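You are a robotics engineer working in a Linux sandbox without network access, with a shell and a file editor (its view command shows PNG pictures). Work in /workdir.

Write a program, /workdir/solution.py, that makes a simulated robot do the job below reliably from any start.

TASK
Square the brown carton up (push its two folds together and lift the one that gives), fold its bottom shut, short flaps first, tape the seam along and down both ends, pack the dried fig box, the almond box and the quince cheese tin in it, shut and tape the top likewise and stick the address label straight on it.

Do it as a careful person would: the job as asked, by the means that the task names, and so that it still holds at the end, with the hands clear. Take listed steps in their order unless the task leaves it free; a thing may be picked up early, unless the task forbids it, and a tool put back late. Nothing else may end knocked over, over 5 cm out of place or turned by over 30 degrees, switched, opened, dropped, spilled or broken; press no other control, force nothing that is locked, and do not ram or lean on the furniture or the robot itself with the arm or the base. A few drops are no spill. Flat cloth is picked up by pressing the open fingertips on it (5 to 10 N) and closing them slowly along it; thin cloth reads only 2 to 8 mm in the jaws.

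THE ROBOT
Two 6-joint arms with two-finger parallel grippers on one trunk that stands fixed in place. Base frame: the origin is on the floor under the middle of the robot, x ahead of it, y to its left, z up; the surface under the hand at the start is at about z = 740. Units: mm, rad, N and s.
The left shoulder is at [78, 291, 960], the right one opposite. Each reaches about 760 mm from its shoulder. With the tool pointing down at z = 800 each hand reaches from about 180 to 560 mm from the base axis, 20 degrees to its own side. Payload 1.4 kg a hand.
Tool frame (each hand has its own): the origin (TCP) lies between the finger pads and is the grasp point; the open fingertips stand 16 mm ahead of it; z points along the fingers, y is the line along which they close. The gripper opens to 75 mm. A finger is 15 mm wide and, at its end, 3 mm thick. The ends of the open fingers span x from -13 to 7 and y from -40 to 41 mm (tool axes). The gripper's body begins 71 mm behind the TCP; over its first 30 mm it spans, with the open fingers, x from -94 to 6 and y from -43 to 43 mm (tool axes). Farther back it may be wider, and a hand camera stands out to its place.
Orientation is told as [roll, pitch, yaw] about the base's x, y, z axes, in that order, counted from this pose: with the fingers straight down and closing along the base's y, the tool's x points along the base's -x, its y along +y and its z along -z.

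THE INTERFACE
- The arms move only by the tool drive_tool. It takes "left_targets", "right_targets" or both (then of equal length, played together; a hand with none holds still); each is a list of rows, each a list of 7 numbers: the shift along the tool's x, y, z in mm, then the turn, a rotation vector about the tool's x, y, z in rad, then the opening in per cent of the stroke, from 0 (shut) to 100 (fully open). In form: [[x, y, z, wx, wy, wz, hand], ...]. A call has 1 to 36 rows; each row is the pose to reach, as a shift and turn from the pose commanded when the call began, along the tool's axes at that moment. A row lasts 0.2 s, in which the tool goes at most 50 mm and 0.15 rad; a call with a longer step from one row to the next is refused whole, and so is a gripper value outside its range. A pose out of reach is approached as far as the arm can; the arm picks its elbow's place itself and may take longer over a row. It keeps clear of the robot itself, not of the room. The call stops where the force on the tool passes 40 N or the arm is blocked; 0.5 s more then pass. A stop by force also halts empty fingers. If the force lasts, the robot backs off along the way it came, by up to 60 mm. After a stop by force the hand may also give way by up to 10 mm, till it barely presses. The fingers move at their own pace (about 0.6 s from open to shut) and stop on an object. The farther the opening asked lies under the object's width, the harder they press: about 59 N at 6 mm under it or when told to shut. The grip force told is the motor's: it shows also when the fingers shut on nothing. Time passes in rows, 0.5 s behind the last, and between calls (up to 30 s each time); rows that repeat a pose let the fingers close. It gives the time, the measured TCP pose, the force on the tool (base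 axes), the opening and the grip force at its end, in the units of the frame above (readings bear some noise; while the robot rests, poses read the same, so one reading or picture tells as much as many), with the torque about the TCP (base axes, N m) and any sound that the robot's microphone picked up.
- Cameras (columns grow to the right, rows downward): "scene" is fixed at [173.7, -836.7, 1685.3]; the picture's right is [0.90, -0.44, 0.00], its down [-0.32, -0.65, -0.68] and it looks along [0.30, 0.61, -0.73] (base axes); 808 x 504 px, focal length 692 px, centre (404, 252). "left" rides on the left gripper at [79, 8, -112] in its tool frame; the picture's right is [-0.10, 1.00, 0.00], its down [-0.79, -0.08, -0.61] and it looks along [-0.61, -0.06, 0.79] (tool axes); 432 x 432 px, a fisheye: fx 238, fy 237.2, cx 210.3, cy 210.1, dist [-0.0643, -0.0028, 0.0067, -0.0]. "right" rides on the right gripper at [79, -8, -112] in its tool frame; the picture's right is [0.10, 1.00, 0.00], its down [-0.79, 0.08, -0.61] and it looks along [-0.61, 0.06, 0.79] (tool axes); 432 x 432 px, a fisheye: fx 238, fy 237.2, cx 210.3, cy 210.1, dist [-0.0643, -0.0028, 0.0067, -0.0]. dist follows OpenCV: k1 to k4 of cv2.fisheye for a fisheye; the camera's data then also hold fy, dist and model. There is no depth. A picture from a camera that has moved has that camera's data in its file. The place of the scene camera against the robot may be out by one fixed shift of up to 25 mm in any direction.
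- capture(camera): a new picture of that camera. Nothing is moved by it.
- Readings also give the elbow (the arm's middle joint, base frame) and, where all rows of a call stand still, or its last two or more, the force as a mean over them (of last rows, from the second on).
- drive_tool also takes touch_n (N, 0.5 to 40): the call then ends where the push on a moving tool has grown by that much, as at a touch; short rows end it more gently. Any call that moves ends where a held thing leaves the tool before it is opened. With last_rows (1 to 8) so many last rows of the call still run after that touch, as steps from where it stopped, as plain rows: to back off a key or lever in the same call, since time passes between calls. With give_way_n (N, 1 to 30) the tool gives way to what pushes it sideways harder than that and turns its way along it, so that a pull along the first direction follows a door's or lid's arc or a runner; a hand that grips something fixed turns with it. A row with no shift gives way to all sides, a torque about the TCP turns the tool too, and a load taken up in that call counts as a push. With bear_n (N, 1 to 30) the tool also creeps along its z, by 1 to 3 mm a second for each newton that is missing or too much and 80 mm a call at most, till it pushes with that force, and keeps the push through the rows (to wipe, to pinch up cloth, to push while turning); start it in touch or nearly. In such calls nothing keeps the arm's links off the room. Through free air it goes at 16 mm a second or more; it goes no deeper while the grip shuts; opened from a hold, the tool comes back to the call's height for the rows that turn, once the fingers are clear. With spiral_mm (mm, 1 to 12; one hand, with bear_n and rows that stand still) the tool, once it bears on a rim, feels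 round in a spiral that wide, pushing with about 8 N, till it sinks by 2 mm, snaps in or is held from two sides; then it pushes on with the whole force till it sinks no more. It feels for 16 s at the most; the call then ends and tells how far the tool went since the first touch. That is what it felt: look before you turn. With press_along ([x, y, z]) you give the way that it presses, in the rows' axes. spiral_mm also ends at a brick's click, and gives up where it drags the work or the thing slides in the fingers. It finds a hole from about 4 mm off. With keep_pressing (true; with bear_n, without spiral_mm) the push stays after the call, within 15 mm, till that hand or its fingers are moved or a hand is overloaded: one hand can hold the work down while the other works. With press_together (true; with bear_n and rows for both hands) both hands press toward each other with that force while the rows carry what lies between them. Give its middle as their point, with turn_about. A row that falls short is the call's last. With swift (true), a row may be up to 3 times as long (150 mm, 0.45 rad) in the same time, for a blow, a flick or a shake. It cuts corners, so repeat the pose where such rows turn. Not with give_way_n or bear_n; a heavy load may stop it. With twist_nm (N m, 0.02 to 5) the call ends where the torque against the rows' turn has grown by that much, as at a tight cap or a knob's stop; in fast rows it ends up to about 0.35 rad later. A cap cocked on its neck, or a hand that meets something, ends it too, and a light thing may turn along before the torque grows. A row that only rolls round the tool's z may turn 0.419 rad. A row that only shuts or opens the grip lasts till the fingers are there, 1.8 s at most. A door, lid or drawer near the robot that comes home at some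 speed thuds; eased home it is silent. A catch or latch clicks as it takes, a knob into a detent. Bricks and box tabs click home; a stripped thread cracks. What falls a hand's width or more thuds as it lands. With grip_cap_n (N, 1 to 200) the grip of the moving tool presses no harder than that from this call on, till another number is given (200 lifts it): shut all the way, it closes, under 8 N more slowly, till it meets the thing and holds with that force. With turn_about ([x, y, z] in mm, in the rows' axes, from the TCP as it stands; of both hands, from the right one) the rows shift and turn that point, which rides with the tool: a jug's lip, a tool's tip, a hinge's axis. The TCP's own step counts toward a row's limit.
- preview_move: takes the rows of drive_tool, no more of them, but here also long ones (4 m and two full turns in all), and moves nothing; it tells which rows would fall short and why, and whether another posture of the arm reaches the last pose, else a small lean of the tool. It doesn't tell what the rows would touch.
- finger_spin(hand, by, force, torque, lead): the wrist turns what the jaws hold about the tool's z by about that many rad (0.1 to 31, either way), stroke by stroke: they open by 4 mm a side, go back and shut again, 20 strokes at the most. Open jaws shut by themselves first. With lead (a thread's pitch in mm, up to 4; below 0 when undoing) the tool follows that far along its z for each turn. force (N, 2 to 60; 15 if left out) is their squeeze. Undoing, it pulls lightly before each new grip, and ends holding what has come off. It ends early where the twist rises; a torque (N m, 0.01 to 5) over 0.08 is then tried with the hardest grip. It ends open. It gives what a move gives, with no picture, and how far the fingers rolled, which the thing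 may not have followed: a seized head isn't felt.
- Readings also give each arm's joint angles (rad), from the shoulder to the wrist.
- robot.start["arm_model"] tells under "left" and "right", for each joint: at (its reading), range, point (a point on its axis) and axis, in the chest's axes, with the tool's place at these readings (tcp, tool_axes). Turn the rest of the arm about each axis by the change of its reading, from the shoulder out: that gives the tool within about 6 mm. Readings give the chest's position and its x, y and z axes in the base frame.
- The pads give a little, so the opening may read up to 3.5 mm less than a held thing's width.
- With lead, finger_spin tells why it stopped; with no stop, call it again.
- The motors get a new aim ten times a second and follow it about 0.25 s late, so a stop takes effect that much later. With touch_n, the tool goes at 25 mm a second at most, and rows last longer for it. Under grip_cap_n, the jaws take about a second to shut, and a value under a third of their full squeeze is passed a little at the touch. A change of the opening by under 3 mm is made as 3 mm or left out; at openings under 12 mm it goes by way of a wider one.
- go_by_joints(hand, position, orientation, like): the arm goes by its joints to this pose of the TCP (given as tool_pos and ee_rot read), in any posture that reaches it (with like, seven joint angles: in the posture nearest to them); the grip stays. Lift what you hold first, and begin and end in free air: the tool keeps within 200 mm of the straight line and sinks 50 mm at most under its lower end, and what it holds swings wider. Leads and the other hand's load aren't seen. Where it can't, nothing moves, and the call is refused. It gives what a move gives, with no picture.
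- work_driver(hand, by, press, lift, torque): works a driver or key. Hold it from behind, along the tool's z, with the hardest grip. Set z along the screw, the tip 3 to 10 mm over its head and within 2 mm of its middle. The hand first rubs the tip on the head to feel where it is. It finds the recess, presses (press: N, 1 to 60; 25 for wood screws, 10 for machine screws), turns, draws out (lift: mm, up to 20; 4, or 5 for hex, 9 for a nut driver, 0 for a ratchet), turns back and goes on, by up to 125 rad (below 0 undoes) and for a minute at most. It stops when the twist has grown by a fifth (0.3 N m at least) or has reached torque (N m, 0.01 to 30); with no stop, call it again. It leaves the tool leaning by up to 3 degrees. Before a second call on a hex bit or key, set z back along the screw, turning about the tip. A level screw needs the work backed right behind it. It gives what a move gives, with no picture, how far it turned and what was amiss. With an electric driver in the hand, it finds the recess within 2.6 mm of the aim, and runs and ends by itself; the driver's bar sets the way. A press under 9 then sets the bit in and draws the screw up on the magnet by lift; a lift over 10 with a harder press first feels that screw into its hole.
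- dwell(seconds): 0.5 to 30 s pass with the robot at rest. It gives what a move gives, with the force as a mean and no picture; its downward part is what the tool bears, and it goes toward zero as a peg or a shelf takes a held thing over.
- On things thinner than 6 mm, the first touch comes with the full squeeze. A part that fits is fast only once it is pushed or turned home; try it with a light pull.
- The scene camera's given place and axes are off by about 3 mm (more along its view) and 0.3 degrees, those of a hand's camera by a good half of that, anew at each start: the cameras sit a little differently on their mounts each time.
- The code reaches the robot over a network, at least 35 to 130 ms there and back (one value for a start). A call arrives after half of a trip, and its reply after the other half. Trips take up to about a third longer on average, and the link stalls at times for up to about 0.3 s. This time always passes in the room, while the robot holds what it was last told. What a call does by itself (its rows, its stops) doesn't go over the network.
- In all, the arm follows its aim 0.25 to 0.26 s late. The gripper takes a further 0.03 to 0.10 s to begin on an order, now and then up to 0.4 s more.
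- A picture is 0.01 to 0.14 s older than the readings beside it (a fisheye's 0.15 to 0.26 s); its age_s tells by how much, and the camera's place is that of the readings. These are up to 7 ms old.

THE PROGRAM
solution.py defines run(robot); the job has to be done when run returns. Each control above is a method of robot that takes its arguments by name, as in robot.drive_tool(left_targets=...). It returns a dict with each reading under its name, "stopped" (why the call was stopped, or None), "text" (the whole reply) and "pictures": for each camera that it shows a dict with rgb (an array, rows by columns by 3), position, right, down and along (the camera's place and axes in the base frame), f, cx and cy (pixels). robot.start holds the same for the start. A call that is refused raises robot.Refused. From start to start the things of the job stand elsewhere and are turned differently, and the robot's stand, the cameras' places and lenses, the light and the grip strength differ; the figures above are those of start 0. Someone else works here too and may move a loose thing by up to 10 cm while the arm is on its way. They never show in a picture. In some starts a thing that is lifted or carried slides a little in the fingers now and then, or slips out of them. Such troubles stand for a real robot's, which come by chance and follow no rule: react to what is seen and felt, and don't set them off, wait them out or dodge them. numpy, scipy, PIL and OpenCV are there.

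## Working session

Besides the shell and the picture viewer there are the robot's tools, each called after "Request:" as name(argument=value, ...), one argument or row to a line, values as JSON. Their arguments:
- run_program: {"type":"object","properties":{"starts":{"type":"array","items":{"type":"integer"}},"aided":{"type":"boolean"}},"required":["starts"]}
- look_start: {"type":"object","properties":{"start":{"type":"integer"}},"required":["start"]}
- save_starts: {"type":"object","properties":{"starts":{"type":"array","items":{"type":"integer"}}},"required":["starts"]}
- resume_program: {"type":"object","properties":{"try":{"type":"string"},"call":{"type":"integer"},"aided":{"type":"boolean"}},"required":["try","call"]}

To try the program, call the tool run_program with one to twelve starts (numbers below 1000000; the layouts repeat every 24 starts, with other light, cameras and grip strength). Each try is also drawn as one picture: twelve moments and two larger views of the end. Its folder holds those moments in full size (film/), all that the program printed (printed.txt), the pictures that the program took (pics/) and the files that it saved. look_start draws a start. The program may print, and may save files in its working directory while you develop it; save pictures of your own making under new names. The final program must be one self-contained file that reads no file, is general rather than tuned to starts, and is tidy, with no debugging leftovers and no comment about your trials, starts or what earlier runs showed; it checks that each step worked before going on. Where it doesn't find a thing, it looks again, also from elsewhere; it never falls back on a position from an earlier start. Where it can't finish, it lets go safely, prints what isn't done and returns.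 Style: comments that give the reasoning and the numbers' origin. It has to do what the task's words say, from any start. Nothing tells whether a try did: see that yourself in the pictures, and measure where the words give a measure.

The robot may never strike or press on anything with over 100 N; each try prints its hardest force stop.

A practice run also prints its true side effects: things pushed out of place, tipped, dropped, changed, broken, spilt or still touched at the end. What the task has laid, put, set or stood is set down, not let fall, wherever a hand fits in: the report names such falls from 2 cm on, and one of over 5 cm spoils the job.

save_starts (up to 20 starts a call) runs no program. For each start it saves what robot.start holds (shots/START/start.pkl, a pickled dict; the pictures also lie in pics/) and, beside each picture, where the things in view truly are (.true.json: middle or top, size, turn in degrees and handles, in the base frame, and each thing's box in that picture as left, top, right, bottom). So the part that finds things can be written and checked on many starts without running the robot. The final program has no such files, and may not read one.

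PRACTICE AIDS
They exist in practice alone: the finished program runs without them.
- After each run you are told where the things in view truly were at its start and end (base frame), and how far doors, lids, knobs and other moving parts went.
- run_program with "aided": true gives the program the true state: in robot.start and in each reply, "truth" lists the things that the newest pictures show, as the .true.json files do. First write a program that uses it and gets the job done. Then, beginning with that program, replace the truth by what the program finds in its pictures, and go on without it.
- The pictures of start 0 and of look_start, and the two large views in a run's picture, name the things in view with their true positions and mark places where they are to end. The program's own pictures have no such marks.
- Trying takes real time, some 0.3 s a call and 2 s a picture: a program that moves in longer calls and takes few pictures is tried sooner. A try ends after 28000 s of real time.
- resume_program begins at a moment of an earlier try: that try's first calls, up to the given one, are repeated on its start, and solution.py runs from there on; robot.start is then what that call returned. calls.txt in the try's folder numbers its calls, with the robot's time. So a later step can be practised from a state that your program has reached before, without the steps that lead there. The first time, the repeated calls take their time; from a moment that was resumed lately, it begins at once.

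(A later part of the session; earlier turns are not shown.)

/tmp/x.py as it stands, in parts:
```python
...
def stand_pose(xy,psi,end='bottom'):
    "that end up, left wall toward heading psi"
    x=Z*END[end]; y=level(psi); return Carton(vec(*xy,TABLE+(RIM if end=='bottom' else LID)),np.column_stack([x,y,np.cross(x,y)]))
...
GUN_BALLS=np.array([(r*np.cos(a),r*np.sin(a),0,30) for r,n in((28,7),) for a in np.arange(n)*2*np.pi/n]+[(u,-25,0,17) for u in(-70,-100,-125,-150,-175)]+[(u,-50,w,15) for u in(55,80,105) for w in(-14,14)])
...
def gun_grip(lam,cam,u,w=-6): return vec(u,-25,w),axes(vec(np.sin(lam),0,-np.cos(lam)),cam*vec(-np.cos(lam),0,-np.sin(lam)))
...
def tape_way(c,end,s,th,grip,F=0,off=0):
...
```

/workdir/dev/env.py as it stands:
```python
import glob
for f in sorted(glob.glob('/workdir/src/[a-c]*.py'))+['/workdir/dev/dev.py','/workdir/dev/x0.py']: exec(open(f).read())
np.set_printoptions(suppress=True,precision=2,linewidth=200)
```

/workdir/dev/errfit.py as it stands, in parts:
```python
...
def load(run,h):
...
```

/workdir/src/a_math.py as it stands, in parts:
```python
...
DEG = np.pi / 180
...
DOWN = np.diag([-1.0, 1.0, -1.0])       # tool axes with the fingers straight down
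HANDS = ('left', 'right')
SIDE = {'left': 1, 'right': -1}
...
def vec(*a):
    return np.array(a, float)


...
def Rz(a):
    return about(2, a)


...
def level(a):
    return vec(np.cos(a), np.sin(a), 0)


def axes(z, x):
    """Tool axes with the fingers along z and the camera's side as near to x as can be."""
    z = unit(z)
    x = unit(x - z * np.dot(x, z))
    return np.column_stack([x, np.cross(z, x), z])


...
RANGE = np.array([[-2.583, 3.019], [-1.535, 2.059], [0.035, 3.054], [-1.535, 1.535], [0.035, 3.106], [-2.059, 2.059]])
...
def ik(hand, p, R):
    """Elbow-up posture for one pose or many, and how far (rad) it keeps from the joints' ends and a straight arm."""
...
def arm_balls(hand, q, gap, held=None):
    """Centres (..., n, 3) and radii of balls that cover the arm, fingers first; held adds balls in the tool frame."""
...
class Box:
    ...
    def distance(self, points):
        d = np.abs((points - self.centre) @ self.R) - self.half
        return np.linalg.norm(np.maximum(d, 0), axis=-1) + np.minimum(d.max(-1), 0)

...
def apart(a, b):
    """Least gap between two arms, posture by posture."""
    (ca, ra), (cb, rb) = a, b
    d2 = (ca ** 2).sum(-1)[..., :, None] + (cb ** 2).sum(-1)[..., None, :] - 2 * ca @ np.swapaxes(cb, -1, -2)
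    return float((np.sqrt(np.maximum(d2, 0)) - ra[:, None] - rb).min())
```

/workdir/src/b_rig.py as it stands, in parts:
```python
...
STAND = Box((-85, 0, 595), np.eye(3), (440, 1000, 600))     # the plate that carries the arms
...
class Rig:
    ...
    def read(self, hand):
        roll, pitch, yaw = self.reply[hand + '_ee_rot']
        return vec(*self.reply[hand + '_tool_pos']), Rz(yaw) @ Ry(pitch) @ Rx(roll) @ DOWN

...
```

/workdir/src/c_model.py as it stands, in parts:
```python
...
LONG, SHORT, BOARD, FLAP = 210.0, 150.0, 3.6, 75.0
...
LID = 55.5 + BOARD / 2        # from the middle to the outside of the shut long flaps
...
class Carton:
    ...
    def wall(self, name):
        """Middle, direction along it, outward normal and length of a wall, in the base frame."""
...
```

```bash
cd /workdir
cat dev/lay.py; ls shots/0 shots/0/pics; python3 - <<'E'
import json,glob
for s in range(24):
    T={}
    for f in glob.glob(f'/workdir/shots/{s}/pics/*.true.json'):
        d=json.load(open(f)); d=d.get('things',d) if isinstance(d,dict) else d
        for t in d: T[t['name']]=t
    if s==0:
        for k,v in T.items(): print(k,{a:b for a,b in v.items() if a!='name'})
    def f(n):
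        t=T.get(n)
        if not t: return '      -       '
        c=t.get('centre',t.get('top')); return f"{c[0]:4.0f},{c[1]:4.0f},{t.get('yaw',0):4.0f}"
    print(f'{s:2d}',*[n[:5]+' '+f(n) for n in('brown carton front bottom flap','brown carton front top flap','dried fig box','almond box','quince cheese tin','label feeder','address label','red tape gun','leaflet')])
E
```

```text
import json,glob,pickle,numpy as np,cv2,sys
exec(open('/workdir/dev/base.py').read())
def truth(s):
    T={}
    for f in sorted(glob.glob(f'/workdir/shots/{s}/pics/*.true.json')):
        d=json.load(open(f))
        for t in (d['things'] if isinstance(d,dict) and 'things' in d else d): T[t['name']]=t
    return T
def carton_pose(T):
    bw=T['brown carton back wall']; u=np.cross(Z,-vec(*bw['axis'])); c=vec(*bw['pivot'])+u*180
    return c[:2],np.arctan2(u[1],u[0])-np.pi/2
if __name__=='__main__':
    ims=[]
    for s in range(24):
        T=truth(s); st=pickle.load(open(f'/workdir/shots/{s}/start.pkl','rb'))
        k=3.3; im=ortho(st['pictures']['scene'],100,900,-700,600,740,k).copy()
        px=lambda p:(int((600-p[1])/k),int((900-p[0])/k))
        def box(c,a,l,w,col):
            A=Rz(a)[:2,:2]; cv2.polylines(im,[np.array([px(np.array(c[:2])+A@vec(i*l/2,j*w/2)) for i,j in((1,1),(1,-1),(-1,-1),(-1,1))])],True,col,1)
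        c,a=carton_pose(T); box(c,a,262,360,(0,255,255))
        out=f'{s:2d} c {c.round()} {a/D:.0f}'
        for n in('dried fig box','almond box','quince cheese tin','label feeder','red tape gun'):
            if n in T:
                t=T[n]; box(t['centre'],t['yaw']*D,*t['size'][:2],(255,255,0)); out+=f" {n[:3]} {(Rz(-a)[:2,:2]@(np.array(t['centre'][:2])-c)).round()}"
        print(out)
        for y in(300,-300): cv2.circle(im,px((60,y)),int(490/k),(255,0,0),1)
        cv2.putText(im,str(s),(3,15),0,.6,(255,255,255),2); ims.append(im)
    from PIL import Image
    Image.fromarray(np.vstack([np.hstack(ims[i:i+4]) for i in range(0,24,4)])).save('/workdir/v/s.png')
shots/0:
pics
start.pkl

shots/0/pics:
000_left.json
000_left.png
000_left.true.json
000_right.json
000_right.png
000_right.true.json
000_scene.json
000_scene.png
000_scene.true.json
dried fig box {'centre': [366.0, 179.0, 758.0], 'size': [100.0, 52.0, 36.0], 'yaw': -112.0, 'tilt': 0, 'foot_top_z': [740.0, 776.0], 'box': [187, 121, 261, 174]}
brown carton inside {'top': [440.0, -5.0, 818.0], 'size': [198.0, 138.0], 'yaw': -90.0}
almond box {'centre': [435.0, 340.0, 757.0], 'size': [85.0, 50.0, 34.0], 'yaw': -50.0, 'tilt': 0, 'foot_top_z': [740.0, 774.0], 'box': [285, 149, 339, 203]}
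quince cheese tin {'centre': [385.0, -335.0, 762.0], 'size': [52.0, 52.0, 44.0], 'yaw': -90.0, 'tilt': 0, 'foot_top_z': [740.0, 784.0], 'box': [-1, 179, 21, 207]}
address label {'centre': [595.0, 250.0, 815.0], 'size': [76.0, 114.0, 0.0], 'yaw': -90.0, 'tilt': 0, 'foot_top_z': [814.0, 816.0], 'box': [247, 243, 282, 279]}
brown carton back bottom flap {'centre': [396.0, -155.0, 751.0], 'handles': [[366.0, -189.0, 751.0]], 'moves': 'turns', 'axis': [0.0, -1.0, 0.0], 'pivot': [434.0, -155.0, 751.0], 'now': 0.0, 'shut_open': [90.0, 0.0], 'box': [23, 158, 107, 203]}
brown carton right bottom flap {'centre': [400.0, -185.0, 744.0], 'handles': [[370.0, -161.0, 744.0]], 'moves': 'turns', 'axis': [0.0, 1.0, -0.03], 'pivot': [438.0, -185.0, 744.0], 'now': -0.0, 'shut_open': [90.0, 0.0]}
brown carton front bottom flap {'centre': [396.0, -5.0, 742.0], 'handles': [[366.0, 29.0, 742.0]], 'moves': 'turns', 'axis': [0.0, 1.0, 0.0], 'pivot': [434.0, -5.0, 742.0], 'now': 0.0, 'shut_open': [90.0, 0.0], 'box': [71, 144, 181, 193]}
brown carton left bottom flap {'centre': [400.0, 25.0, 748.0], 'handles': [[370.0, 1.0, 749.0]], 'moves': 'turns', 'axis': [0.0, -1.0, 0.03], 'pivot': [438.0, 25.0, 748.0], 'now': 0.0, 'shut_open': [90.0, 0.0], 'box': [94, 147, 181, 195]}
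brown carton back wall {'centre': [490.0, -155.0, 751.0], 'moves': 'turns', 'axis': [-1.0, 0.0, 0.0], 'pivot': [490.0, -260.0, 749.0], 'now': 178.0, 'shut_open': [90.0, 0.0], 'box': [37, 192, 119, 241]}
brown carton right wall {'centre': [490.0, -185.0, 744.0], 'moves': 'turns', 'axis': [-1.0, 0.0, 0.0], 'pivot': [490.0, -110.0, 743.0], 'now': 2.0, 'shut_open': [90.0, 0.0]}
brown carton left wall {'centre': [490.0, 25.0, 748.0], 'moves': 'turns', 'axis': [-1.0, 0.0, 0.0], 'pivot': [490.0, -50.0, 749.0], 'now': 2.0, 'shut_open': [90.0, 0.0], 'box': [108, 184, 191, 229]}
brown carton back top flap {'centre': [584.0, -155.0, 751.0], 'handles': [[614.0, -155.0, 751.0]], 'moves': 'turns', 'axis': [0.0, 1.0, 0.0], 'pivot': [546.0, -155.0, 751.0], 'now': 0.0, 'shut_open': [90.0, 0.0], 'box': [57, 231, 108, 258]}
brown carton right top flap {'centre': [580.0, -185.0, 744.0], 'handles': [[610.0, -185.0, 744.0]], 'moves': 'turns', 'axis': [0.0, -1.0, 0.03], 'pivot': [542.0, -185.0, 744.0], 'now': -0.0, 'shut_open': [90.0, 0.0]}
brown carton front top flap {'centre': [584.0, -5.0, 742.0], 'handles': [[614.0, -5.0, 742.0]], 'moves': 'turns', 'axis': [0.0, -1.0, 0.0], 'pivot': [546.0, -5.0, 742.0], 'now': 0.0, 'shut_open': [90.0, 0.0]}
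brown carton left top flap {'centre': [580.0, 25.0, 748.0], 'handles': [[610.0, 25.0, 748.0]], 'moves': 'turns', 'axis': [0.0, 1.0, -0.03], 'pivot': [542.0, 25.0, 748.0], 'now': 0.0, 'shut_open': [90.0, 0.0], 'box': [157, 226, 194, 253]}
 0 brown  396,  -5,   0 brown  584,  -5,   0 dried  366, 179,-112 almon  435, 340, -50 quinc  385,-335, -90 label       -        addre  595, 250, -90 red t       -        leafl       -       
 1 brown  297, -23,   0 brown  482,  10,   0 dried  284, 257,  46 almon  436, 194,  87 quinc  252,-309, -74 label  555, 273, -76 addre  530, 266, -76 red t  449,-354,  25 leafl       -       
 2 brown  365,-120,   0 brown  454,  45,   0 dried  366, 202,-120 almon  463, 255,  82 quinc  413,-243,-103 label  576, 262, -94 addre  550, 263, -94 red t       -        leafl       -       
 3 brown  393, -53,   0 brown  571,-110,   0 dried  381,  88,-175 almon  359, 218, 131 quinc  338,-350,-105 label  508, 243, -59 addre  486, 229, -59 red t  514,-507,  25 leafl  767,-110,-108
 4 brown  302,  18,   0 brown  484, -30,   0 dried  434, 231, 115 almon  365, 349,  23 quinc  297,-309,-113 label       -        addre  572, 267, -70 red t       -        leafl       -       
 5 brown  413,-109,   0 brown  574, -11,   0 dried  426, 212, -62 almon  483, 339, 179 quinc  409,-233, -91 label       -        addre  651, 280, -85 red t       -        leafl       -       
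 6 brown  396, -55,   0 brown  584, -55,   0 dried  353, 113, -84 almon  417, 288, -80 quinc  385,-385, -90 label  621, 200, -90 addre  595, 200, -90 red t       -        leafl       -       
 7 brown  333,  33,   0 brown       -        dried  354, 251,-103 almon  325, 392, -41 quinc  341,-250, -82 label  566, 291,-115 addre  542, 301,-115 red t       -        leafl       -       
 8 brown  396,  45,   0 brown  584,  45,   0 dried  466, 405,-166 almon  386, 232, -84 quinc  385,-285, -90 label       -        addre  595, 300, -90 red t       -        leafl       -       
 9 brown  366, -25,   0 brown  554, -27,   0 dried  446, 145, 178 almon  586, 146, -34 quinc  350,-302, -99 label       -        addre  593, 296, -90 red t       -        leafl       -       
10 brown  262,-109,   0 brown  448, -89,   0 dried  484, 162, -32 almon  384, 282,-125 quinc  351,-393,-100 label       -        addre  611, 134, -95 red t       -        leafl       -       
11 brown  355,  -6,   0 brown  541,  16,   0 dried  432, 224,  21 almon  370, 332, 104 quinc  313,-281, -98 label  625, 268, -92 addre  599, 269, -92 red t       -        leafl       -       
12 brown  346, -55,   0 brown       -        dried  420, 107,  -9 almon  300, 199,-146 quinc  335,-385, -90 label  571, 200, -90 addre  545, 200, -90 red t       -        leafl       -       
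13 brown  527,  -8,   0 brown  515,-195,   0 dried  456, 193, -76 almon  374, 364,  57 quinc  321,-308,-108 label       -        addre  583, 195,-107 red t       -        leafl       -       
14 brown  359, -15,   0 brown  544,  16,   0 dried  506, 194,  38 almon  583, 325, -32 quinc  422,-341, -66 label       -        addre  737, 228, -98 red t       -        leafl       -       
15 brown  396,  -5,   0 brown  584,  -5,   0 dried  384, 175, 143 almon  428, 347, -14 quinc  385,-335, -90 label       -        addre  595, 250, -90 red t       -        leafl       -       
16 brown  372,  51,   0 brown  548, -17,   0 dried  405, 229, -87 almon  285, 340, 170 quinc  285,-285, -90 label  521, 300, -90 addre  495, 300, -90 red t       -        leafl       -       
17 brown  425,  -5,   0 brown  603, -66,   0 dried  412, 169, -85 almon  330, 226, -88 quinc  336,-329, -78 label       -        addre  638, 216, -61 red t  439,-463,  12 leafl       -       
18 brown  362,  30,   0 brown  543,  80,   0 dried  408, 274, -37 almon  328, 376, -17 quinc  307,-251, -59 label       -        addre  565, 391,-124 red t       -        leafl       -       
19 brown  403,  50,   0 brown  582,  -6,   0 dried  418, 212, 166 almon  384, 415,-108 quinc  392,-241, -82 label       -        addre  575, 279,-104 red t       -        leafl       -       
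20 brown  337, 100,   0 brown       -        dried  347, 316,-105 almon  505, 294, 116 quinc  311,-310, -93 label  628, 234, -83 addre  603, 231, -83 red t       -        leafl       -       
21 brown  386, -40,   0 brown  546,  58,   0 dried  406, 255, -26 almon  493, 441,  90 quinc  381,-275, -89 label  657, 275,-104 addre  631, 281,-104 red t       -        leafl       -       
22 brown  393, -35,   0 brown  556,  58,   0 dried  455, 219,  -1 almon  401, 341,  92 quinc  378,-290, -80 label  654, 268, -59 addre  631, 255, -59 red t       -        leafl       -       
23 brown  347, -25,   0 brown  523,  41,   0 dried  345, 255, -17 almon  412, 348,-170 quinc  339,-264, -63 label  583, 345,-110 addre  559, 354,-110 red t       -        leafl       -       
```

```bash
cd /workdir && python3 dev/lay.py >/dev/null; python3 -c "
from PIL import Image; print(Image.open('v/s.png').size)"
```

```text
(1576, 1458)
```

View /workdir/v/s.png

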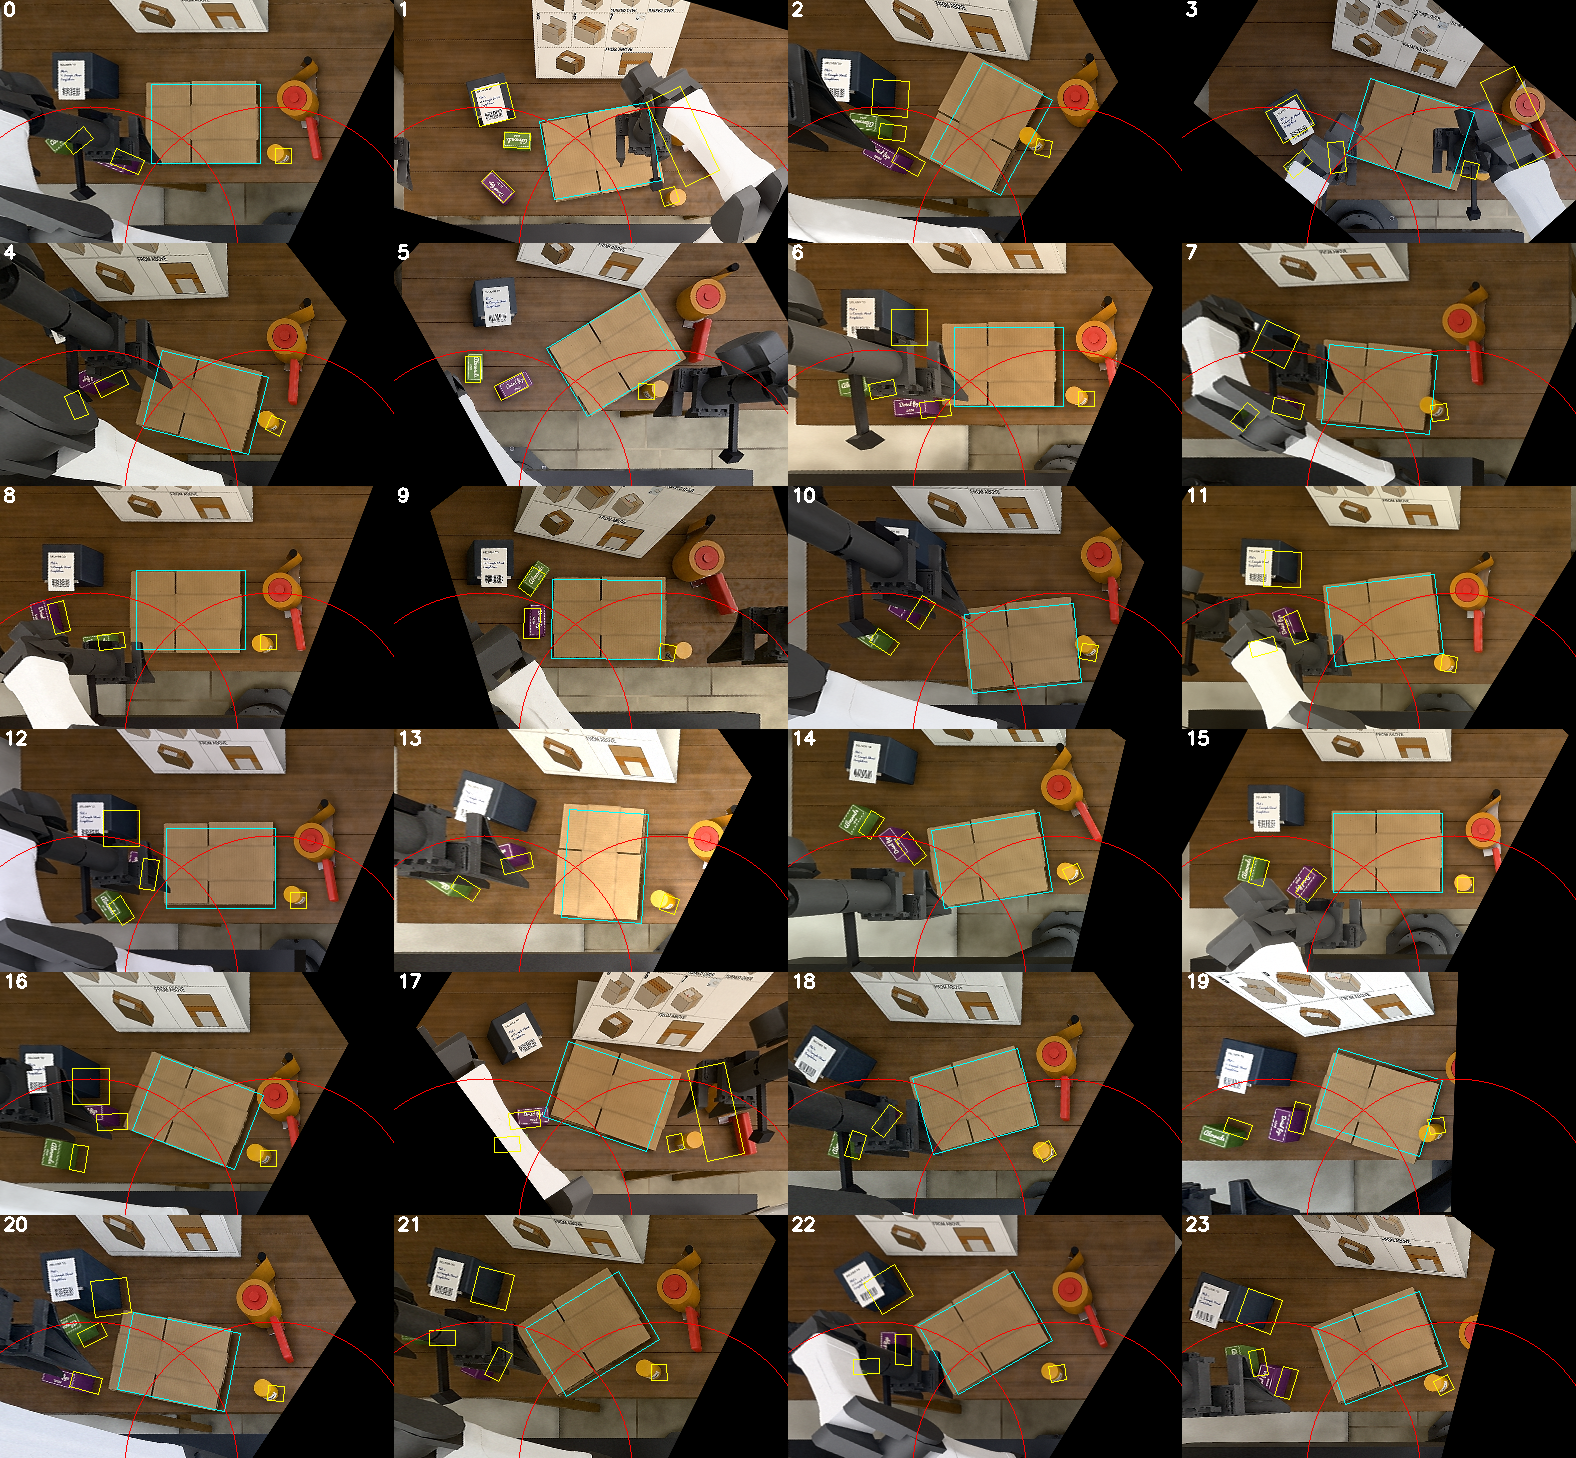

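```bash
cd /workdir && cat > /tmp/s1.py <<'E'
exec(open('/workdir/dev/env.py').read())
def pw(h,mid,rho,lean,half=78.6):
    out=Y*SIDE[h]; cam=vec(np.sin(rho),0,-np.cos(rho))   # rho=0 camera down, +90 forward
    R=axes(-out*np.cos(lean)-cam*np.sin(lean),cam)      # lean>0: body leans to the camera side
    return mid+out*half-R@vec(-2,0,16),R
for x in (360,420,470):
  for lean in (-10,0,10):
    for h in ('left',):
        s=f'x{x} lean{lean:3d} '
        for rho in (-120,-90,-60,-30,0,30,60,90,120):
            ms=[]
            for z in (810,930):
                p,R=pw(h,vec(x,0,z),rho*DEG,lean*DEG); q,m=ik(h,p,R); ms.append(min((q-RANGE[:,0]).min(),(RANGE[:,1]-q).min()))
            s+=f'| {rho}: {ms[0]:.2f} {ms[1]:.2f} j{np.argmin(np.minimum(q-RANGE[:,0],RANGE[:,1]-q))+1} '
        print(s)
for rho in (-90,-45,0,45,90):
    p,R=pw('left',vec(420,0,810),rho*DEG,0); q,m=ik('left',p,R); c,r=arm_balls('left',q,70); print(rho,np.round(q/DEG),'low',(c[:,2]-r).min()-740,'xmax',(c[:,0]+r).max())
E
python3 /tmp/s1.py
```

```text
x360 lean-10 | -120: -1.63 -1.57 j4 | -90: -0.53 -0.70 j4 | -60: 0.05 0.05 j5 | -30: 0.13 0.13 j5 | 0: 0.20 0.20 j5 | 30: 0.28 0.28 j5 | 60: -0.31 0.27 j3 | 90: -0.75 -0.29 j4 | 120: -0.98 -0.76 j4 
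x360 lean  0 | -120: -0.30 -0.04 j6 | -90: -0.25 0.08 j4 | -60: -0.23 0.08 j5 | -30: -0.26 0.09 j5 | 0: -0.32 0.10 j5 | 30: -0.43 0.07 j4 | 60: -0.54 -0.05 j4 | 90: -0.61 -0.18 j4 | 120: -0.61 -0.27 j4 
x360 lean 10 | -120: -0.01 0.24 j5 | -90: -0.38 -0.02 j4 | -60: -0.72 -0.41 j4 | -30: -1.04 -0.77 j4 | 0: -1.34 -1.12 j4 | 30: -1.65 -1.46 j4 | 60: -2.05 -1.89 j4 | 90: -3.03 -2.79 j4 | 120: -0.21 -0.21 j6 
x420 lean-10 | -120: -1.42 -1.47 j4 | -90: -0.94 -0.98 j4 | -60: 0.06 0.06 j5 | -30: 0.12 0.12 j5 | 0: 0.19 0.19 j5 | 30: 0.25 0.25 j5 | 60: -0.01 0.29 j5 | 90: -0.47 -0.08 j4 | 120: -0.75 -0.53 j4 
x420 lean  0 | -120: -0.07 -0.04 j6 | -90: -0.02 0.06 j5 | -60: -0.01 0.06 j5 | -30: -0.03 0.07 j5 | 0: -0.10 0.07 j5 | 30: -0.19 0.08 j5 | 60: -0.28 0.09 j5 | 90: -0.34 0.00 j4 | 120: -0.35 -0.06 j4 
x420 lean 10 | -120: 0.23 0.23 j5 | -90: -0.14 0.15 j4 | -60: -0.50 -0.25 j4 | -30: -0.84 -0.62 j4 | 0: -1.16 -0.98 j4 | 30: -1.50 -1.35 j4 | 60: -1.95 -1.81 j4 | 90: -2.79 -2.60 j4 | 120: -0.02 -0.02 j6 
x470 lean-10 | -120: -1.25 -1.21 j4 | -90: -1.10 -1.31 j4 | -60: 0.06 -0.15 j4 | -30: 0.12 0.12 j5 | 0: 0.18 0.18 j5 | 30: 0.23 0.23 j5 | 60: 0.20 0.27 j5 | 90: -0.26 0.06 j4 | 120: -0.57 -0.37 j4 
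x470 lean  0 | -120: -0.04 -0.04 j6 | -90: 0.05 0.05 j5 | -60: 0.05 0.05 j5 | -30: 0.06 0.06 j5 | 0: 0.06 0.06 j5 | 30: -0.01 0.07 j5 | 60: -0.09 0.07 j5 | 90: -0.15 0.07 j5 | 120: -0.16 -0.04 j6 
x470 lean 10 | -120: 0.21 0.21 j5 | -90: 0.04 0.22 j5 | -60: -0.33 -0.11 j4 | -30: -0.67 -0.49 j4 | 0: -1.00 -0.86 j4 | 30: -1.35 -1.24 j4 | 60: -1.78 -1.69 j4 | 90: -2.55 -2.41 j4 | 120: 0.07 0.07 j5 
-90 [  6.  69. 110. -89.   6.  90.] low 11.0 xmax 514.0000000000001
-45 [  6.  62. 117. -89.   6.  45.] low -12.932503525602783 xmax 523.2167747730647
0 [  6.  58. 126. -94.   6.   0.] low -39.0 xmax 479.00000000000006
45 [   7.   60.  131. -101.    7.  -45.] low -12.932503525602783 xmax 502.93250352560267
90 [   7.   67.  130. -108.    7.  -90.] low 11.0 xmax 529.0000000000001
```

```bash
cd /workdir && cat > /tmp/s1.py <<'E'
exec(open('/workdir/dev/env.py').read())
a=LONG/2+BOARD
def path(c,end,grip,thn=-74):
    pts=[(-55,0),(0,0),(20,0),(95,-5),(20+a,-15),(55+a,-28),(90+a,-42),(6+2*a,-52),(20+2*a,thn),(40+2*a,thn),(95+2*a,thn),(95+2*a,-55),(95+2*a,-36)]
    return [tape_way(c,end,s,th,grip) for s,th in pts]
for lam in (0,8,20):
  grip=gun_grip(lam*DEG,-1,-80); f=lambda p:(p-grip[0])@grip[1]; held=np.c_[f(GUN_BALLS[:,:3]),GUN_BALLS[:,3]]
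  for psi in (160,170,180):
    s=f'lam{lam:2d} psi{psi} '
    for x,y in ((430,-60),(430,0),(480,-60),(480,0),(480,50)):
        s+=f'|{x},{y}:'
        for end in ('bottom','top'):
            c=stand_pose((x,y),psi*DEG,end); w=path(c,end,grip); q,m=ik('right',np.array([k[0] for k in w]),np.array([k[1] for k in w]))
            cc,r=arm_balls('right',q,22,held); d=(STAND.distance(cc)-r)[:,:-13].min(); j=np.argmin(np.minimum(q-RANGE[:,0],RANGE[:,1]-q)[m.argmin()])+1
            s+=f' {m.min():5.2f}(p{m.argmin()} j{j}) {d:3.0f}'
    print(s)
E
python3 /tmp/s1.py
```

```text
lam 0 psi160 |430,-60: -0.06(p10 j4)  24 -0.63(p10 j4) -42|430,0:  0.06(p10 j4)  24 -0.33(p10 j4) -42|480,-60: -0.05(p10 j4)  33 -0.59(p10 j4) -29|480,0:  0.07(p10 j4)  33 -0.31(p10 j4) -29|480,50:  0.18(p10 j4)  33 -0.12(p10 j4) -29
lam 0 psi170 |430,-60: -0.19(p10 j4)  24 -1.20(p10 j4) -42|430,0: -0.07(p10 j4)  24 -0.65(p10 j4) -42|480,-60: -0.17(p10 j4)  32 -1.04(p10 j4) -29|480,0: -0.05(p10 j4)  32 -0.59(p10 j4) -29|480,50: -0.26(p1 j3)  32 -0.35(p10 j4) -29
lam 0 psi180 |430,-60: -0.31(p10 j3)  24 -2.78(p10 j2) -42|430,0: -0.19(p10 j4)  24 -1.15(p10 j4) -42|480,-60: -0.36(p1 j5)  33 -1.53(p10 j4) -28|480,0: -0.47(p1 j5)  33 -0.94(p10 j4) -28|480,50: -0.59(p1 j3)  33 -0.60(p10 j4) -28
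lam 8 psi160 |430,-60:  0.09(p10 j4)  27 -0.45(p10 j4) -40|430,0:  0.19(p10 j4)  27 -0.18(p10 j4) -40|480,-60:  0.09(p10 j4)  34 -0.44(p10 j4) -29|480,0:  0.19(p10 j4)  34 -0.18(p10 j4) -29|480,50:  0.16(p1 j3)  34 -0.01(p10 j4) -29
lam 8 psi170 |430,-60: -0.09(p10 j3)  27 -0.97(p10 j4) -40|430,0:  0.07(p10 j4)  27 -0.49(p10 j4) -40|480,-60: -0.39(p1 j3)  33 -0.91(p10 j4) -33|480,0: -0.42(p1 j3)  33 -0.47(p10 j4) -33|480,50: -0.50(p1 j3)  33 -0.24(p10 j4) -33
lam 8 psi180 |430,-60: -0.40(p1 j5)  27 -2.76(p10 j2) -40|430,0: -0.37(p1 j3)  27 -1.01(p10 j4) -40|480,-60: -0.86(p1 j5)  34 -1.63(p10 j4) -31|480,0: -0.81(p1 j3)  34 -0.87(p10 j4) -31|480,50: -0.88(p1 j3)  34 -0.60(p1 j3) -31
lam20 psi160 |430,-60:  0.29(p1 j5)  31 -0.12(p10 j4) -42|430,0:  0.26(p1 j5)  31  0.08(p10 j4) -42|480,-60: -0.47(p1 j3)  33 -0.17(p10 j4) -30|480,0: -0.49(p1 j3)  33  0.04(p10 j4) -30|480,50: -0.57(p1 j3)  33 -0.02(p1 j3) -30
lam20 psi170 |430,-60: -0.44(p1 j3)  31 -0.53(p10 j4) -42|430,0: -0.45(p1 j3)  31 -0.20(p10 j4) -42|480,-60: -0.87(p1 j3)  32 -0.58(p10 j4) -30|480,0: -0.87(p1 j3)  32 -0.53(p1 j3) -30|480,50: -0.94(p1 j3)  32 -0.60(p1 j3) -30
lam20 psi180 |430,-60: -0.87(p1 j4)  31 -1.63(p10 j4) -42|430,0: -0.85(p1 j3)  31 -0.65(p10 j4) -42|480,-60: -1.31(p1 j4)  33 -1.54(p10 j4) -30|480,0: -1.29(p1 j3)  33 -0.95(p1 j3) -30|480,50: -1.34(p1 j3)  33 -1.01(p1 j3) -30
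```

```bash
cd /workdir && cat > /tmp/s1.py <<'E'
exec(open('/workdir/dev/env.py').read())
import itertools
a=LONG/2+BOARD
def path(c,end,grip,thn=-72):
    pts=[(-55,0),(0,0),(20,0),(95,-5),(20+a,-15),(55+a,-28),(90+a,-42),(6+2*a,-52),(20+2*a,thn),(40+2*a,thn),(90+2*a,thn),(90+2*a,-55),(90+2*a,-36)]
    return [tape_way(c,end,s,th,grip) for s,th in pts]
res={}
for lam,u in itertools.product((0,10,20,30),(-80,)):
  grip=gun_grip(lam*DEG,-1,u); f=lambda p:(p-grip[0])@grip[1]; held=np.c_[f(GUN_BALLS[:,:3]),GUN_BALLS[:,3]]
  for psi in range(90,171,10):
    for x,y in itertools.product((420,460,500,540),(-120,-60,0,60,120)):
        o=[]
        for end in ('bottom','top'):
            c=stand_pose((x,y),psi*DEG,end); w=path(c,end,grip); q,m=ik('right',np.array([k[0] for k in w]),np.array([k[1] for k in w]))
            cc,r=arm_balls('right',q,22,held); d=(STAND.distance(cc)-r)[:,:-13].min(); d2=(STAND.distance(cc)-r)[:,-5:].min()
            ql=ik('left',vec(350,330,1000),DOWN)[0]; 
            o+=[m.min(),min(d,d2)]
        res[lam,psi,x,y]=o
for lam in (0,10,20,30):
  for psi in range(90,171,10):
    s=f'lam{lam:2d} psi{psi:3d}'
    for i in (0,2):
        k=sorted([k for k in res if k[:2]==(lam,psi)],key=lambda k:-min(res[k][i],res[k][i+1]/100))[:3]
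        s+=' ||'+' '.join(f'({j[2]},{j[3]}) {res[j][i]:.2f} {res[j][i+1]:.0f};' for j in k)
    print(s)
E
python3 /tmp/s1.py
```

```text
lam 0 psi 90 ||(420,-120) -2.11 106; (460,-120) -2.44 116; (420,-60) -2.44 88; ||(420,-120) -1.94 116; (460,-120) -2.27 124; (420,-60) -2.28 96;
lam 0 psi100 ||(540,-120) 0.51 138; (500,-120) 0.44 108; (460,-120) 0.37 82; ||(540,-120) 0.50 108; (500,-120) 0.44 78; (500,-60) 0.38 75;
lam 0 psi110 ||(540,-120) 0.63 100; (540,-60) 0.59 103; (500,-120) 0.56 75; ||(540,-60) 0.55 71; (540,-120) 0.45 70; (500,-60) 0.49 38;
lam 0 psi120 ||(540,0) 0.69 77; (540,-60) 0.61 76; (500,0) 0.62 58; ||(540,0) 0.63 39; (540,-60) 0.43 36; (540,-120) 0.25 32;
lam 0 psi130 ||(540,60) 0.77 62; (540,0) 0.59 60; (500,60) 0.73 50; ||(540,120) 0.31 14; (540,60) 0.61 12; (540,0) 0.41 10;
lam 0 psi140 ||(540,60) 0.57 53; (460,60) 0.53 48; (460,120) 0.71 48; ||(540,120) 0.59 -5; (540,60) 0.39 -7; (540,0) 0.20 -9;
lam 0 psi150 ||(500,120) 0.45 48; (460,120) 0.52 43; (500,60) 0.39 48; ||(540,120) 0.32 -14; (540,60) 0.19 -16; (540,0) 0.01 -19;
lam 0 psi160 ||(460,120) 0.37 38; (420,120) 0.37 35; (460,60) 0.25 38; ||(540,60) -0.12 -18; (540,0) -0.19 -21; (500,0) -0.24 -25;
lam 0 psi170 ||(420,120) 0.24 35; (460,60) 0.14 38; (420,60) 0.13 35; ||(500,60) -0.23 -25; (460,120) -0.06 -25; (460,60) -0.27 -25;
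lam10 psi 90 ||(420,-120) -2.15 107; (460,-120) -2.47 117; (420,-60) -2.48 90; ||(420,-120) -1.93 119; (460,-120) -2.26 128; (420,-60) -2.27 100;
lam10 psi100 ||(540,-120) 0.33 151; (500,-120) 0.27 124; (460,-120) 0.20 100; ||(540,-120) 0.33 114; (500,-120) 0.27 88; (460,-120) 0.20 56;
lam10 psi110 ||(540,-120) 0.45 112; (540,-60) 0.41 115; (500,-120) 0.38 89; ||(540,-120) 0.45 75; (540,-60) 0.41 77; (500,-120) 0.38 42;
lam10 psi120 ||(540,-120) 0.58 84; (540,-60) 0.54 86; (540,0) 0.50 87; ||(540,0) 0.50 40; (540,-60) 0.54 38; (540,-120) 0.44 35;
lam10 psi130 ||(540,0) 0.64 70; (540,-60) 0.62 69; (540,60) 0.61 71; ||(540,60) 0.61 12; (540,0) 0.59 10; (540,-60) 0.40 8;
lam10 psi140 ||(500,60) 0.67 62; (500,0) 0.57 62; (460,60) 0.60 53; ||(540,120) 0.49 -4; (540,60) 0.55 -6; (540,0) 0.37 -7;
lam10 psi150 ||(460,60) 0.54 43; (460,120) 0.49 43; (500,0) 0.42 59; ||(540,60) 0.25 -11; (500,120) 0.48 -11; (500,60) 0.32 -11;
lam10 psi160 ||(420,60) 0.40 39; (420,120) 0.47 39; (420,0) 0.31 39; ||(500,60) 0.11 -12; (500,0) -0.07 -12; (460,120) 0.28 -26;
lam10 psi170 ||(420,60) 0.25 39; (420,0) 0.17 39; (420,-60) -0.05 39; ||(460,60) -0.11 -26; (460,120) -0.31 -26; (420,120) 0.08 -34;
lam20 psi 90 ||(420,-120) -2.14 113; (460,-120) -2.45 124; (420,-60) -2.47 96; ||(420,-120) -1.88 127; (460,-120) -2.20 137; (420,-60) -2.22 108;
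lam20 psi100 ||(500,-120) 0.08 150; (460,-120) 0.06 132; (420,-120) 0.00 103; ||(500,-120) 0.12 107; (460,-120) 0.06 83; (420,-120) 0.00 59;
lam20 psi110 ||(540,-120) 0.28 131; (500,-120) 0.21 111; (500,-60) 0.18 114; ||(540,-120) 0.28 88; (500,-120) 0.21 58; (500,-60) 0.18 62;
lam20 psi120 ||(540,-120) 0.40 99; (540,-60) 0.36 102; (500,-120) 0.32 87; ||(540,-120) 0.40 45; (540,-60) 0.36 48; (540,0) 0.29 50;
lam20 psi130 ||(540,-60) 0.46 83; (540,-120) 0.44 82; (500,-120) 0.44 75; ||(540,60) 0.41 21; (540,0) 0.46 19; (540,-60) 0.49 17;
lam20 psi140 ||(500,-60) 0.46 71; (460,-120) 0.44 54; (460,-60) 0.43 54; ||(540,60) 0.32 5; (540,0) 0.46 4; (540,-60) 0.39 4;
lam20 psi150 ||(460,-60) 0.44 44; (420,-60) 0.43 42; (420,0) 0.45 42; ||(500,-60) 0.17 -5; (500,60) 0.31 -5; (500,0) 0.34 -5;
lam20 psi160 ||(420,0) 0.37 42; (420,-60) 0.31 42; (420,60) 0.23 42; ||(460,120) -0.18 -23; (460,-60) -0.06 -23; (460,0) 0.13 -23;
lam20 psi170 ||(420,-60) -0.36 43; (420,0) -0.36 43; (420,60) -0.46 43; ||(420,60) 0.10 -30; (420,0) -0.09 -30; (420,120) -0.28 -30;
lam30 psi 90 ||(420,-120) -2.09 122; (460,-120) -2.39 135; (420,-60) -2.41 107; ||(420,-120) -1.79 138; (460,-120) -2.10 150; (420,-60) -2.12 120;
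lam30 psi100 ||(500,-120) -0.83 150; (540,-120) -0.86 169; (460,-120) -0.92 112; ||(500,-120) -0.67 120; (540,-120) -0.72 134; (460,-120) -0.75 102;
lam30 psi110 ||(540,-120) 0.14 160; (500,-120) 0.08 135; (460,-120) 0.03 100; ||(540,-120) 0.14 113; (500,-120) 0.08 89; (460,-120) 0.03 60;
lam30 psi120 ||(540,-120) 0.24 120; (540,-60) 0.21 122; (500,-120) 0.17 99; ||(540,-120) 0.24 64; (540,-60) 0.21 68; (500,-120) 0.17 42;
lam30 psi130 ||(500,-120) 0.27 82; (500,-60) 0.25 82; (500,0) 0.23 82; ||(540,-60) 0.32 34; (540,-120) 0.36 32; (540,0) 0.29 35;
lam30 psi140 ||(460,-120) 0.27 54; (460,-60) 0.27 54; (460,0) 0.26 54; ||(500,-60) 0.36 5; (500,0) 0.34 5; (500,60) 0.28 5;
lam30 psi150 ||(420,0) 0.28 46; (420,-60) 0.26 46; (420,-120) 0.24 46; ||(500,-60) -0.14 -1; (460,-120) 0.33 -18; (460,0) 0.38 -18;
lam30 psi160 ||(420,-60) -0.34 46; (420,0) -0.37 46; (420,-120) -0.38 46; ||(460,-60) -0.25 -23; (420,0) 0.39 -27; (420,-120) 0.17 -27;
lam30 psi170 ||(420,-60) -0.68 46; (420,0) -0.71 46; (420,-120) -0.72 46; ||(420,-60) -0.27 -27; (420,-120) -0.31 -27; (420,0) -0.31 -27;
```

```bash
cd /workdir
cat > /tmp/s1.py <<'E'
exec(open('/workdir/dev/env.py').read())
import itertools
a=LONG/2+BOARD
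def seam_frame(c,end):
    mid=(c.wall('front')[0]+c.wall('back')[0])/2+Z*LID; far=-c.R[:,1]*np.sign(c.R[1,1]); return mid,far,np.cross(Z,far),None
def path(c,end,grip,thn=-72):
    pts=[(-55,0),(0,0),(20,0),(95,-5),(20+a,-15),(55+a,-28),(90+a,-42),(6+2*a,-52),(20+2*a,thn),(40+2*a,thn),(90+2*a,thn),(90+2*a,-55),(90+2*a,-36)]
    return [tape_way(c,end,s,th,grip) for s,th in pts]
for end in ('bottom','top'):
 for lam in (-15,0):
  grip=gun_grip(lam*DEG,-1,-80); f=lambda p:(p-grip[0])@grip[1]; held=np.c_[f(GUN_BALLS[:,:3]),GUN_BALLS[:,3]]
  for psi in (90,100,110):
    s=f'{end[0]} lam{lam:3d} psi{psi:3d} '
    for x,y in ((420,-90),(420,-30),(460,-90),(460,-30),(500,-90),(500,-30),(500,30)):
        c=stand_pose((x,y),psi*DEG,end); w=path(c,end,grip); q,m=ik('right',np.array([k[0] for k in w]),np.array([k[1] for k in w]))
        cc,r=arm_balls('right',q,22,held); d=min((STAND.distance(cc)-r)[:,:-13].min(),(STAND.distance(cc)-r)[:,-5:].min()); j=np.argmin(np.minimum(q-RANGE[:,0],RANGE[:,1]-q)[m.argmin()])+1
        ap=apart((cc,r),tuple([arm_balls('left',np.tile(ik('left',vec(250,480,1000),DOWN)[0],(len(q),1)),22)[0],arm_balls('left',q[0],22)[1]]))
        s+=f'|{x},{y}: {m.min():5.2f} p{m.argmin()}j{j} {d:3.0f} {ap:3.0f}'
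    print(s)
def pw(h,mid,rho,lean,yaw,half=108.6):
    out=Rz(yaw)@Y*SIDE[h]; cam=Rz(yaw)@vec(np.sin(rho),0,-np.cos(rho)); R=axes(-out*np.cos(lean)-cam*np.sin(lean),cam)
    return mid+out*half-R@vec(-10,0,16),R
for x in (400,440):
  for yaw in (0,8):
   for y in (0,-40):
    for h in HANDS:
        s=f'x{x} y{y:3d} yaw{yaw} {h[0]} '
        for rho in (-60,-45,-30,0,30,45,60):
            ms=[]
            for z in (820,910):
                p,R=pw(h,vec(x,y,z),rho*DEG,-13*DEG,yaw*DEG); q,m=ik(h,p,R); ms.append(min((q-RANGE[:,0]).min(),(RANGE[:,1]-q).min()))
            s+=f'| {rho}: {ms[0]:5.2f} {ms[1]:5.2f} '
        print(s)
E
python3 /tmp/s1.py
```

```text
b lam-15 psi 90 |420,-90:  0.20 p0j3  73 128|420,-30:  0.18 p0j4  75  98|460,-90:  0.22 p0j4 104 160|460,-30: -0.05 p9j3  98 119|500,-90:  0.21 p0j4 133 185|500,-30: -0.39 p9j3 112 140|500,30: -0.93 p9j3  99 125
b lam-15 psi100 |420,-90:  0.24 p0j4  43 118|420,-30:  0.22 p0j4  44  75|460,-90:  0.22 p0j4  67 144|460,-30:  0.22 p0j4  69  96|500,-90:  0.23 p0j4  97 168|500,-30:  0.24 p0j4 100 120|500,30: -0.44 p9j3  83  88
b lam-15 psi110 |420,-90:  0.20 p0j4  28 114|420,-30:  0.22 p0j4  28  79|460,-90:  0.21 p0j4  42 146|460,-30:  0.23 p0j4  43  97|500,-90:  0.25 p0j4  66 160|500,-30:  0.27 p0j4  68 102|500,30:  0.29 p0j4  70  49
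b lam  0 psi 90 |420,-90:  0.18 p9j5  93 109|420,-30: -0.52 p9j3  83  89|460,-90:  0.22 p9j5 120 146|460,-30: -0.66 p9j3  99 125|500,-90: -0.28 p9j3 134 162|500,-30: -0.81 p9j3 116 150|500,30: -1.36 p9j3 103 138
b lam  0 psi100 |420,-90:  0.28 p9j5  62  81|420,-30:  0.25 p9j5  63  48|460,-90:  0.35 p9j5  83 112|460,-30:  0.11 p9j5  84  85|500,-90:  0.42 p9j5 109 146|500,-30: -0.30 p9j3  99 116|500,30: -0.86 p9j3  88 103
b lam  0 psi110 |420,-90:  0.38 p9j5  49  86|420,-30:  0.36 p9j5  49  35|460,-90:  0.46 p9j5  57 107|460,-30:  0.43 p9j5  58  63|500,-90:  0.54 p9j5  76 133|500,-30:  0.50 p9j5  78  95|500,30: -0.31 p9j3  77  53
t lam-15 psi 90 |420,-90: -0.38 p0j4  47 130|420,-30: -0.36 p0j4  42 102|460,-90: -0.28 p0j4  75 163|460,-30: -0.27 p0j4  64 139|500,-90: -0.19 p0j4 104 198|500,-30: -0.41 p10j3  89 163|500,30: -0.95 p10j3  75 143
t lam-15 psi100 |420,-90: -0.31 p0j4  10 118|420,-30: -0.28 p0j4  10  77|460,-90: -0.22 p0j4  42 145|460,-30: -0.19 p0j4  41 109|500,-90: -0.13 p0j4  73 175|500,-30: -0.10 p0j4  70 144|500,30: -0.47 p10j3  54 113
t lam-15 psi110 |420,-90: -0.25 p0j4 -27 116|420,-30: -0.22 p0j4 -25  78|460,-90: -0.16 p0j4   7 148|460,-30: -0.13 p0j4  10 103|500,-90: -0.07 p0j4  41 173|500,-30: -0.04 p0j4  41 130|500,30:  0.00 p0j4  40  84
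t lam  0 psi 90 |420,-90:  0.18 p9j5  57 112|420,-30: -0.49 p10j3  42  94|460,-90:  0.25 p9j5  83 149|460,-30: -0.63 p10j3  65 129|500,-90: -0.25 p10j3 102 167|500,-30: -0.79 p10j3  87 153|500,30: -1.33 p10j3  75 142
t lam  0 psi100 |420,-90:  0.28 p0j3  12  83|420,-30:  0.25 p9j5  14  51|460,-90:  0.35 p9j5  46 115|460,-30:  0.17 p10j5  44  89|500,-90:  0.42 p9j5  77 149|500,-30: -0.27 p10j3  63 128|500,30: -0.83 p10j3  51 108
t lam  0 psi110 |420,-90:  0.38 p9j5 -23  85|420,-30:  0.36 p9j5 -23  36|460,-90:  0.45 p0j4   4 107|460,-30:  0.43 p9j5   6  65|500,-90:  0.49 p0j4  37 134|500,-30:  0.50 p0j4  40  98|500,30: -0.28 p10j3  30  77
x400 y  0 yaw0 l | -60: -0.03 -0.22 | -45:  0.16  0.11 | -30:  0.17  0.17 | 0:  0.20  0.20 | 30:  0.23  0.23 | 45:  0.25  0.25 | 60:  0.09  0.26 
x400 y  0 yaw0 r | -60: -0.03 -0.22 | -45:  0.16  0.11 | -30:  0.17  0.17 | 0:  0.20  0.20 | 30:  0.23  0.23 | 45:  0.25  0.25 | 60:  0.09  0.26 
x400 y-40 yaw0 l | -60:  0.09  0.09 | -45:  0.12  0.12 | -30:  0.17  0.17 | 0:  0.25  0.25 | 30:  0.34  0.34 | 45:  0.25  0.37 | 60: -0.05  0.36 
x400 y-40 yaw0 r | -60: -0.27 -0.45 | -45: -0.02 -0.23 | -30:  0.22  0.01 | 0:  0.20  0.20 | 30:  0.17  0.17 | 45:  0.15  0.15 | 60:  0.14  0.14 
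x400 y  0 yaw8 l | -60:  0.08  0.08 | -45:  0.13  0.13 | -30:  0.18  0.18 | 0:  0.28  0.28 | 30:  0.32  0.38 | 45:  0.02  0.32 | 60: -0.28  0.21 
x400 y  0 yaw8 r | -60: -0.52 -0.67 | -45: -0.24 -0.43 | -30:  0.05 -0.17 | 0:  0.17  0.17 | 30:  0.11  0.11 | 45:  0.13  0.13 | 60:  0.12  0.12 
x400 y-40 yaw8 l | -60:  0.11  0.11 | -45:  0.18  0.18 | -30:  0.24  0.24 | 0:  0.38  0.38 | 30:  0.18  0.42 | 45: -0.07  0.34 | 60: -0.31  0.15 
x400 y-40 yaw8 r | -60: -0.62 -0.76 | -45: -0.39 -0.57 | -30: -0.17 -0.38 | 0: -0.19 -0.19 | 30: -0.46 -0.46 | 45: -0.60 -0.60 | 60: -0.74 -0.74 
x440 y  0 yaw0 l | -60: -0.25 -0.42 | -45:  0.16 -0.05 | -30:  0.17  0.17 | 0:  0.20  0.20 | 30:  0.23  0.23 | 45:  0.24  0.24 | 60:  0.25  0.25 
x440 y  0 yaw0 r | -60: -0.25 -0.42 | -45:  0.16 -0.05 | -30:  0.17  0.17 | 0:  0.20  0.20 | 30:  0.23  0.23 | 45:  0.24  0.24 | 60:  0.25  0.25 
x440 y-40 yaw0 l | -60:  0.09  0.07 | -45:  0.13  0.13 | -30:  0.16  0.16 | 0:  0.24  0.24 | 30:  0.32  0.32 | 45:  0.35  0.35 | 60:  0.12  0.37 
x440 y-40 yaw0 r | -60: -0.49 -0.64 | -45: -0.18 -0.38 | -30:  0.12 -0.10 | 0:  0.20  0.20 | 30:  0.17  0.17 | 45:  0.16  0.16 | 60:  0.14  0.14 
x440 y  0 yaw8 l | -60:  0.08  0.08 | -45:  0.13  0.13 | -30:  0.17  0.17 | 0:  0.27  0.27 | 30:  0.37  0.37 | 45:  0.19  0.40 | 60: -0.09  0.32 
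x440 y  0 yaw8 r | -60: -0.83 -0.99 | -45: -0.59 -0.76 | -30: -0.17 -0.38 | 0:  0.14  0.14 | 30:  0.08  0.08 | 45:  0.10  0.10 | 60:  0.12  0.12 
x440 y-40 yaw8 l | -60:  0.10  0.10 | -45:  0.17  0.17 | -30:  0.23  0.23 | 0:  0.36  0.36 | 30:  0.34  0.48 | 45:  0.11  0.50 | 60: -0.13  0.26 
x440 y-40 yaw8 r | -60: -0.90 -1.07 | -45: -0.79 -0.96 | -30: -0.39 -0.59 | 0: -0.18 -0.18 | 30: -0.43 -0.43 | 45: -0.56 -0.56 | 60: -0.67 -0.67 
```

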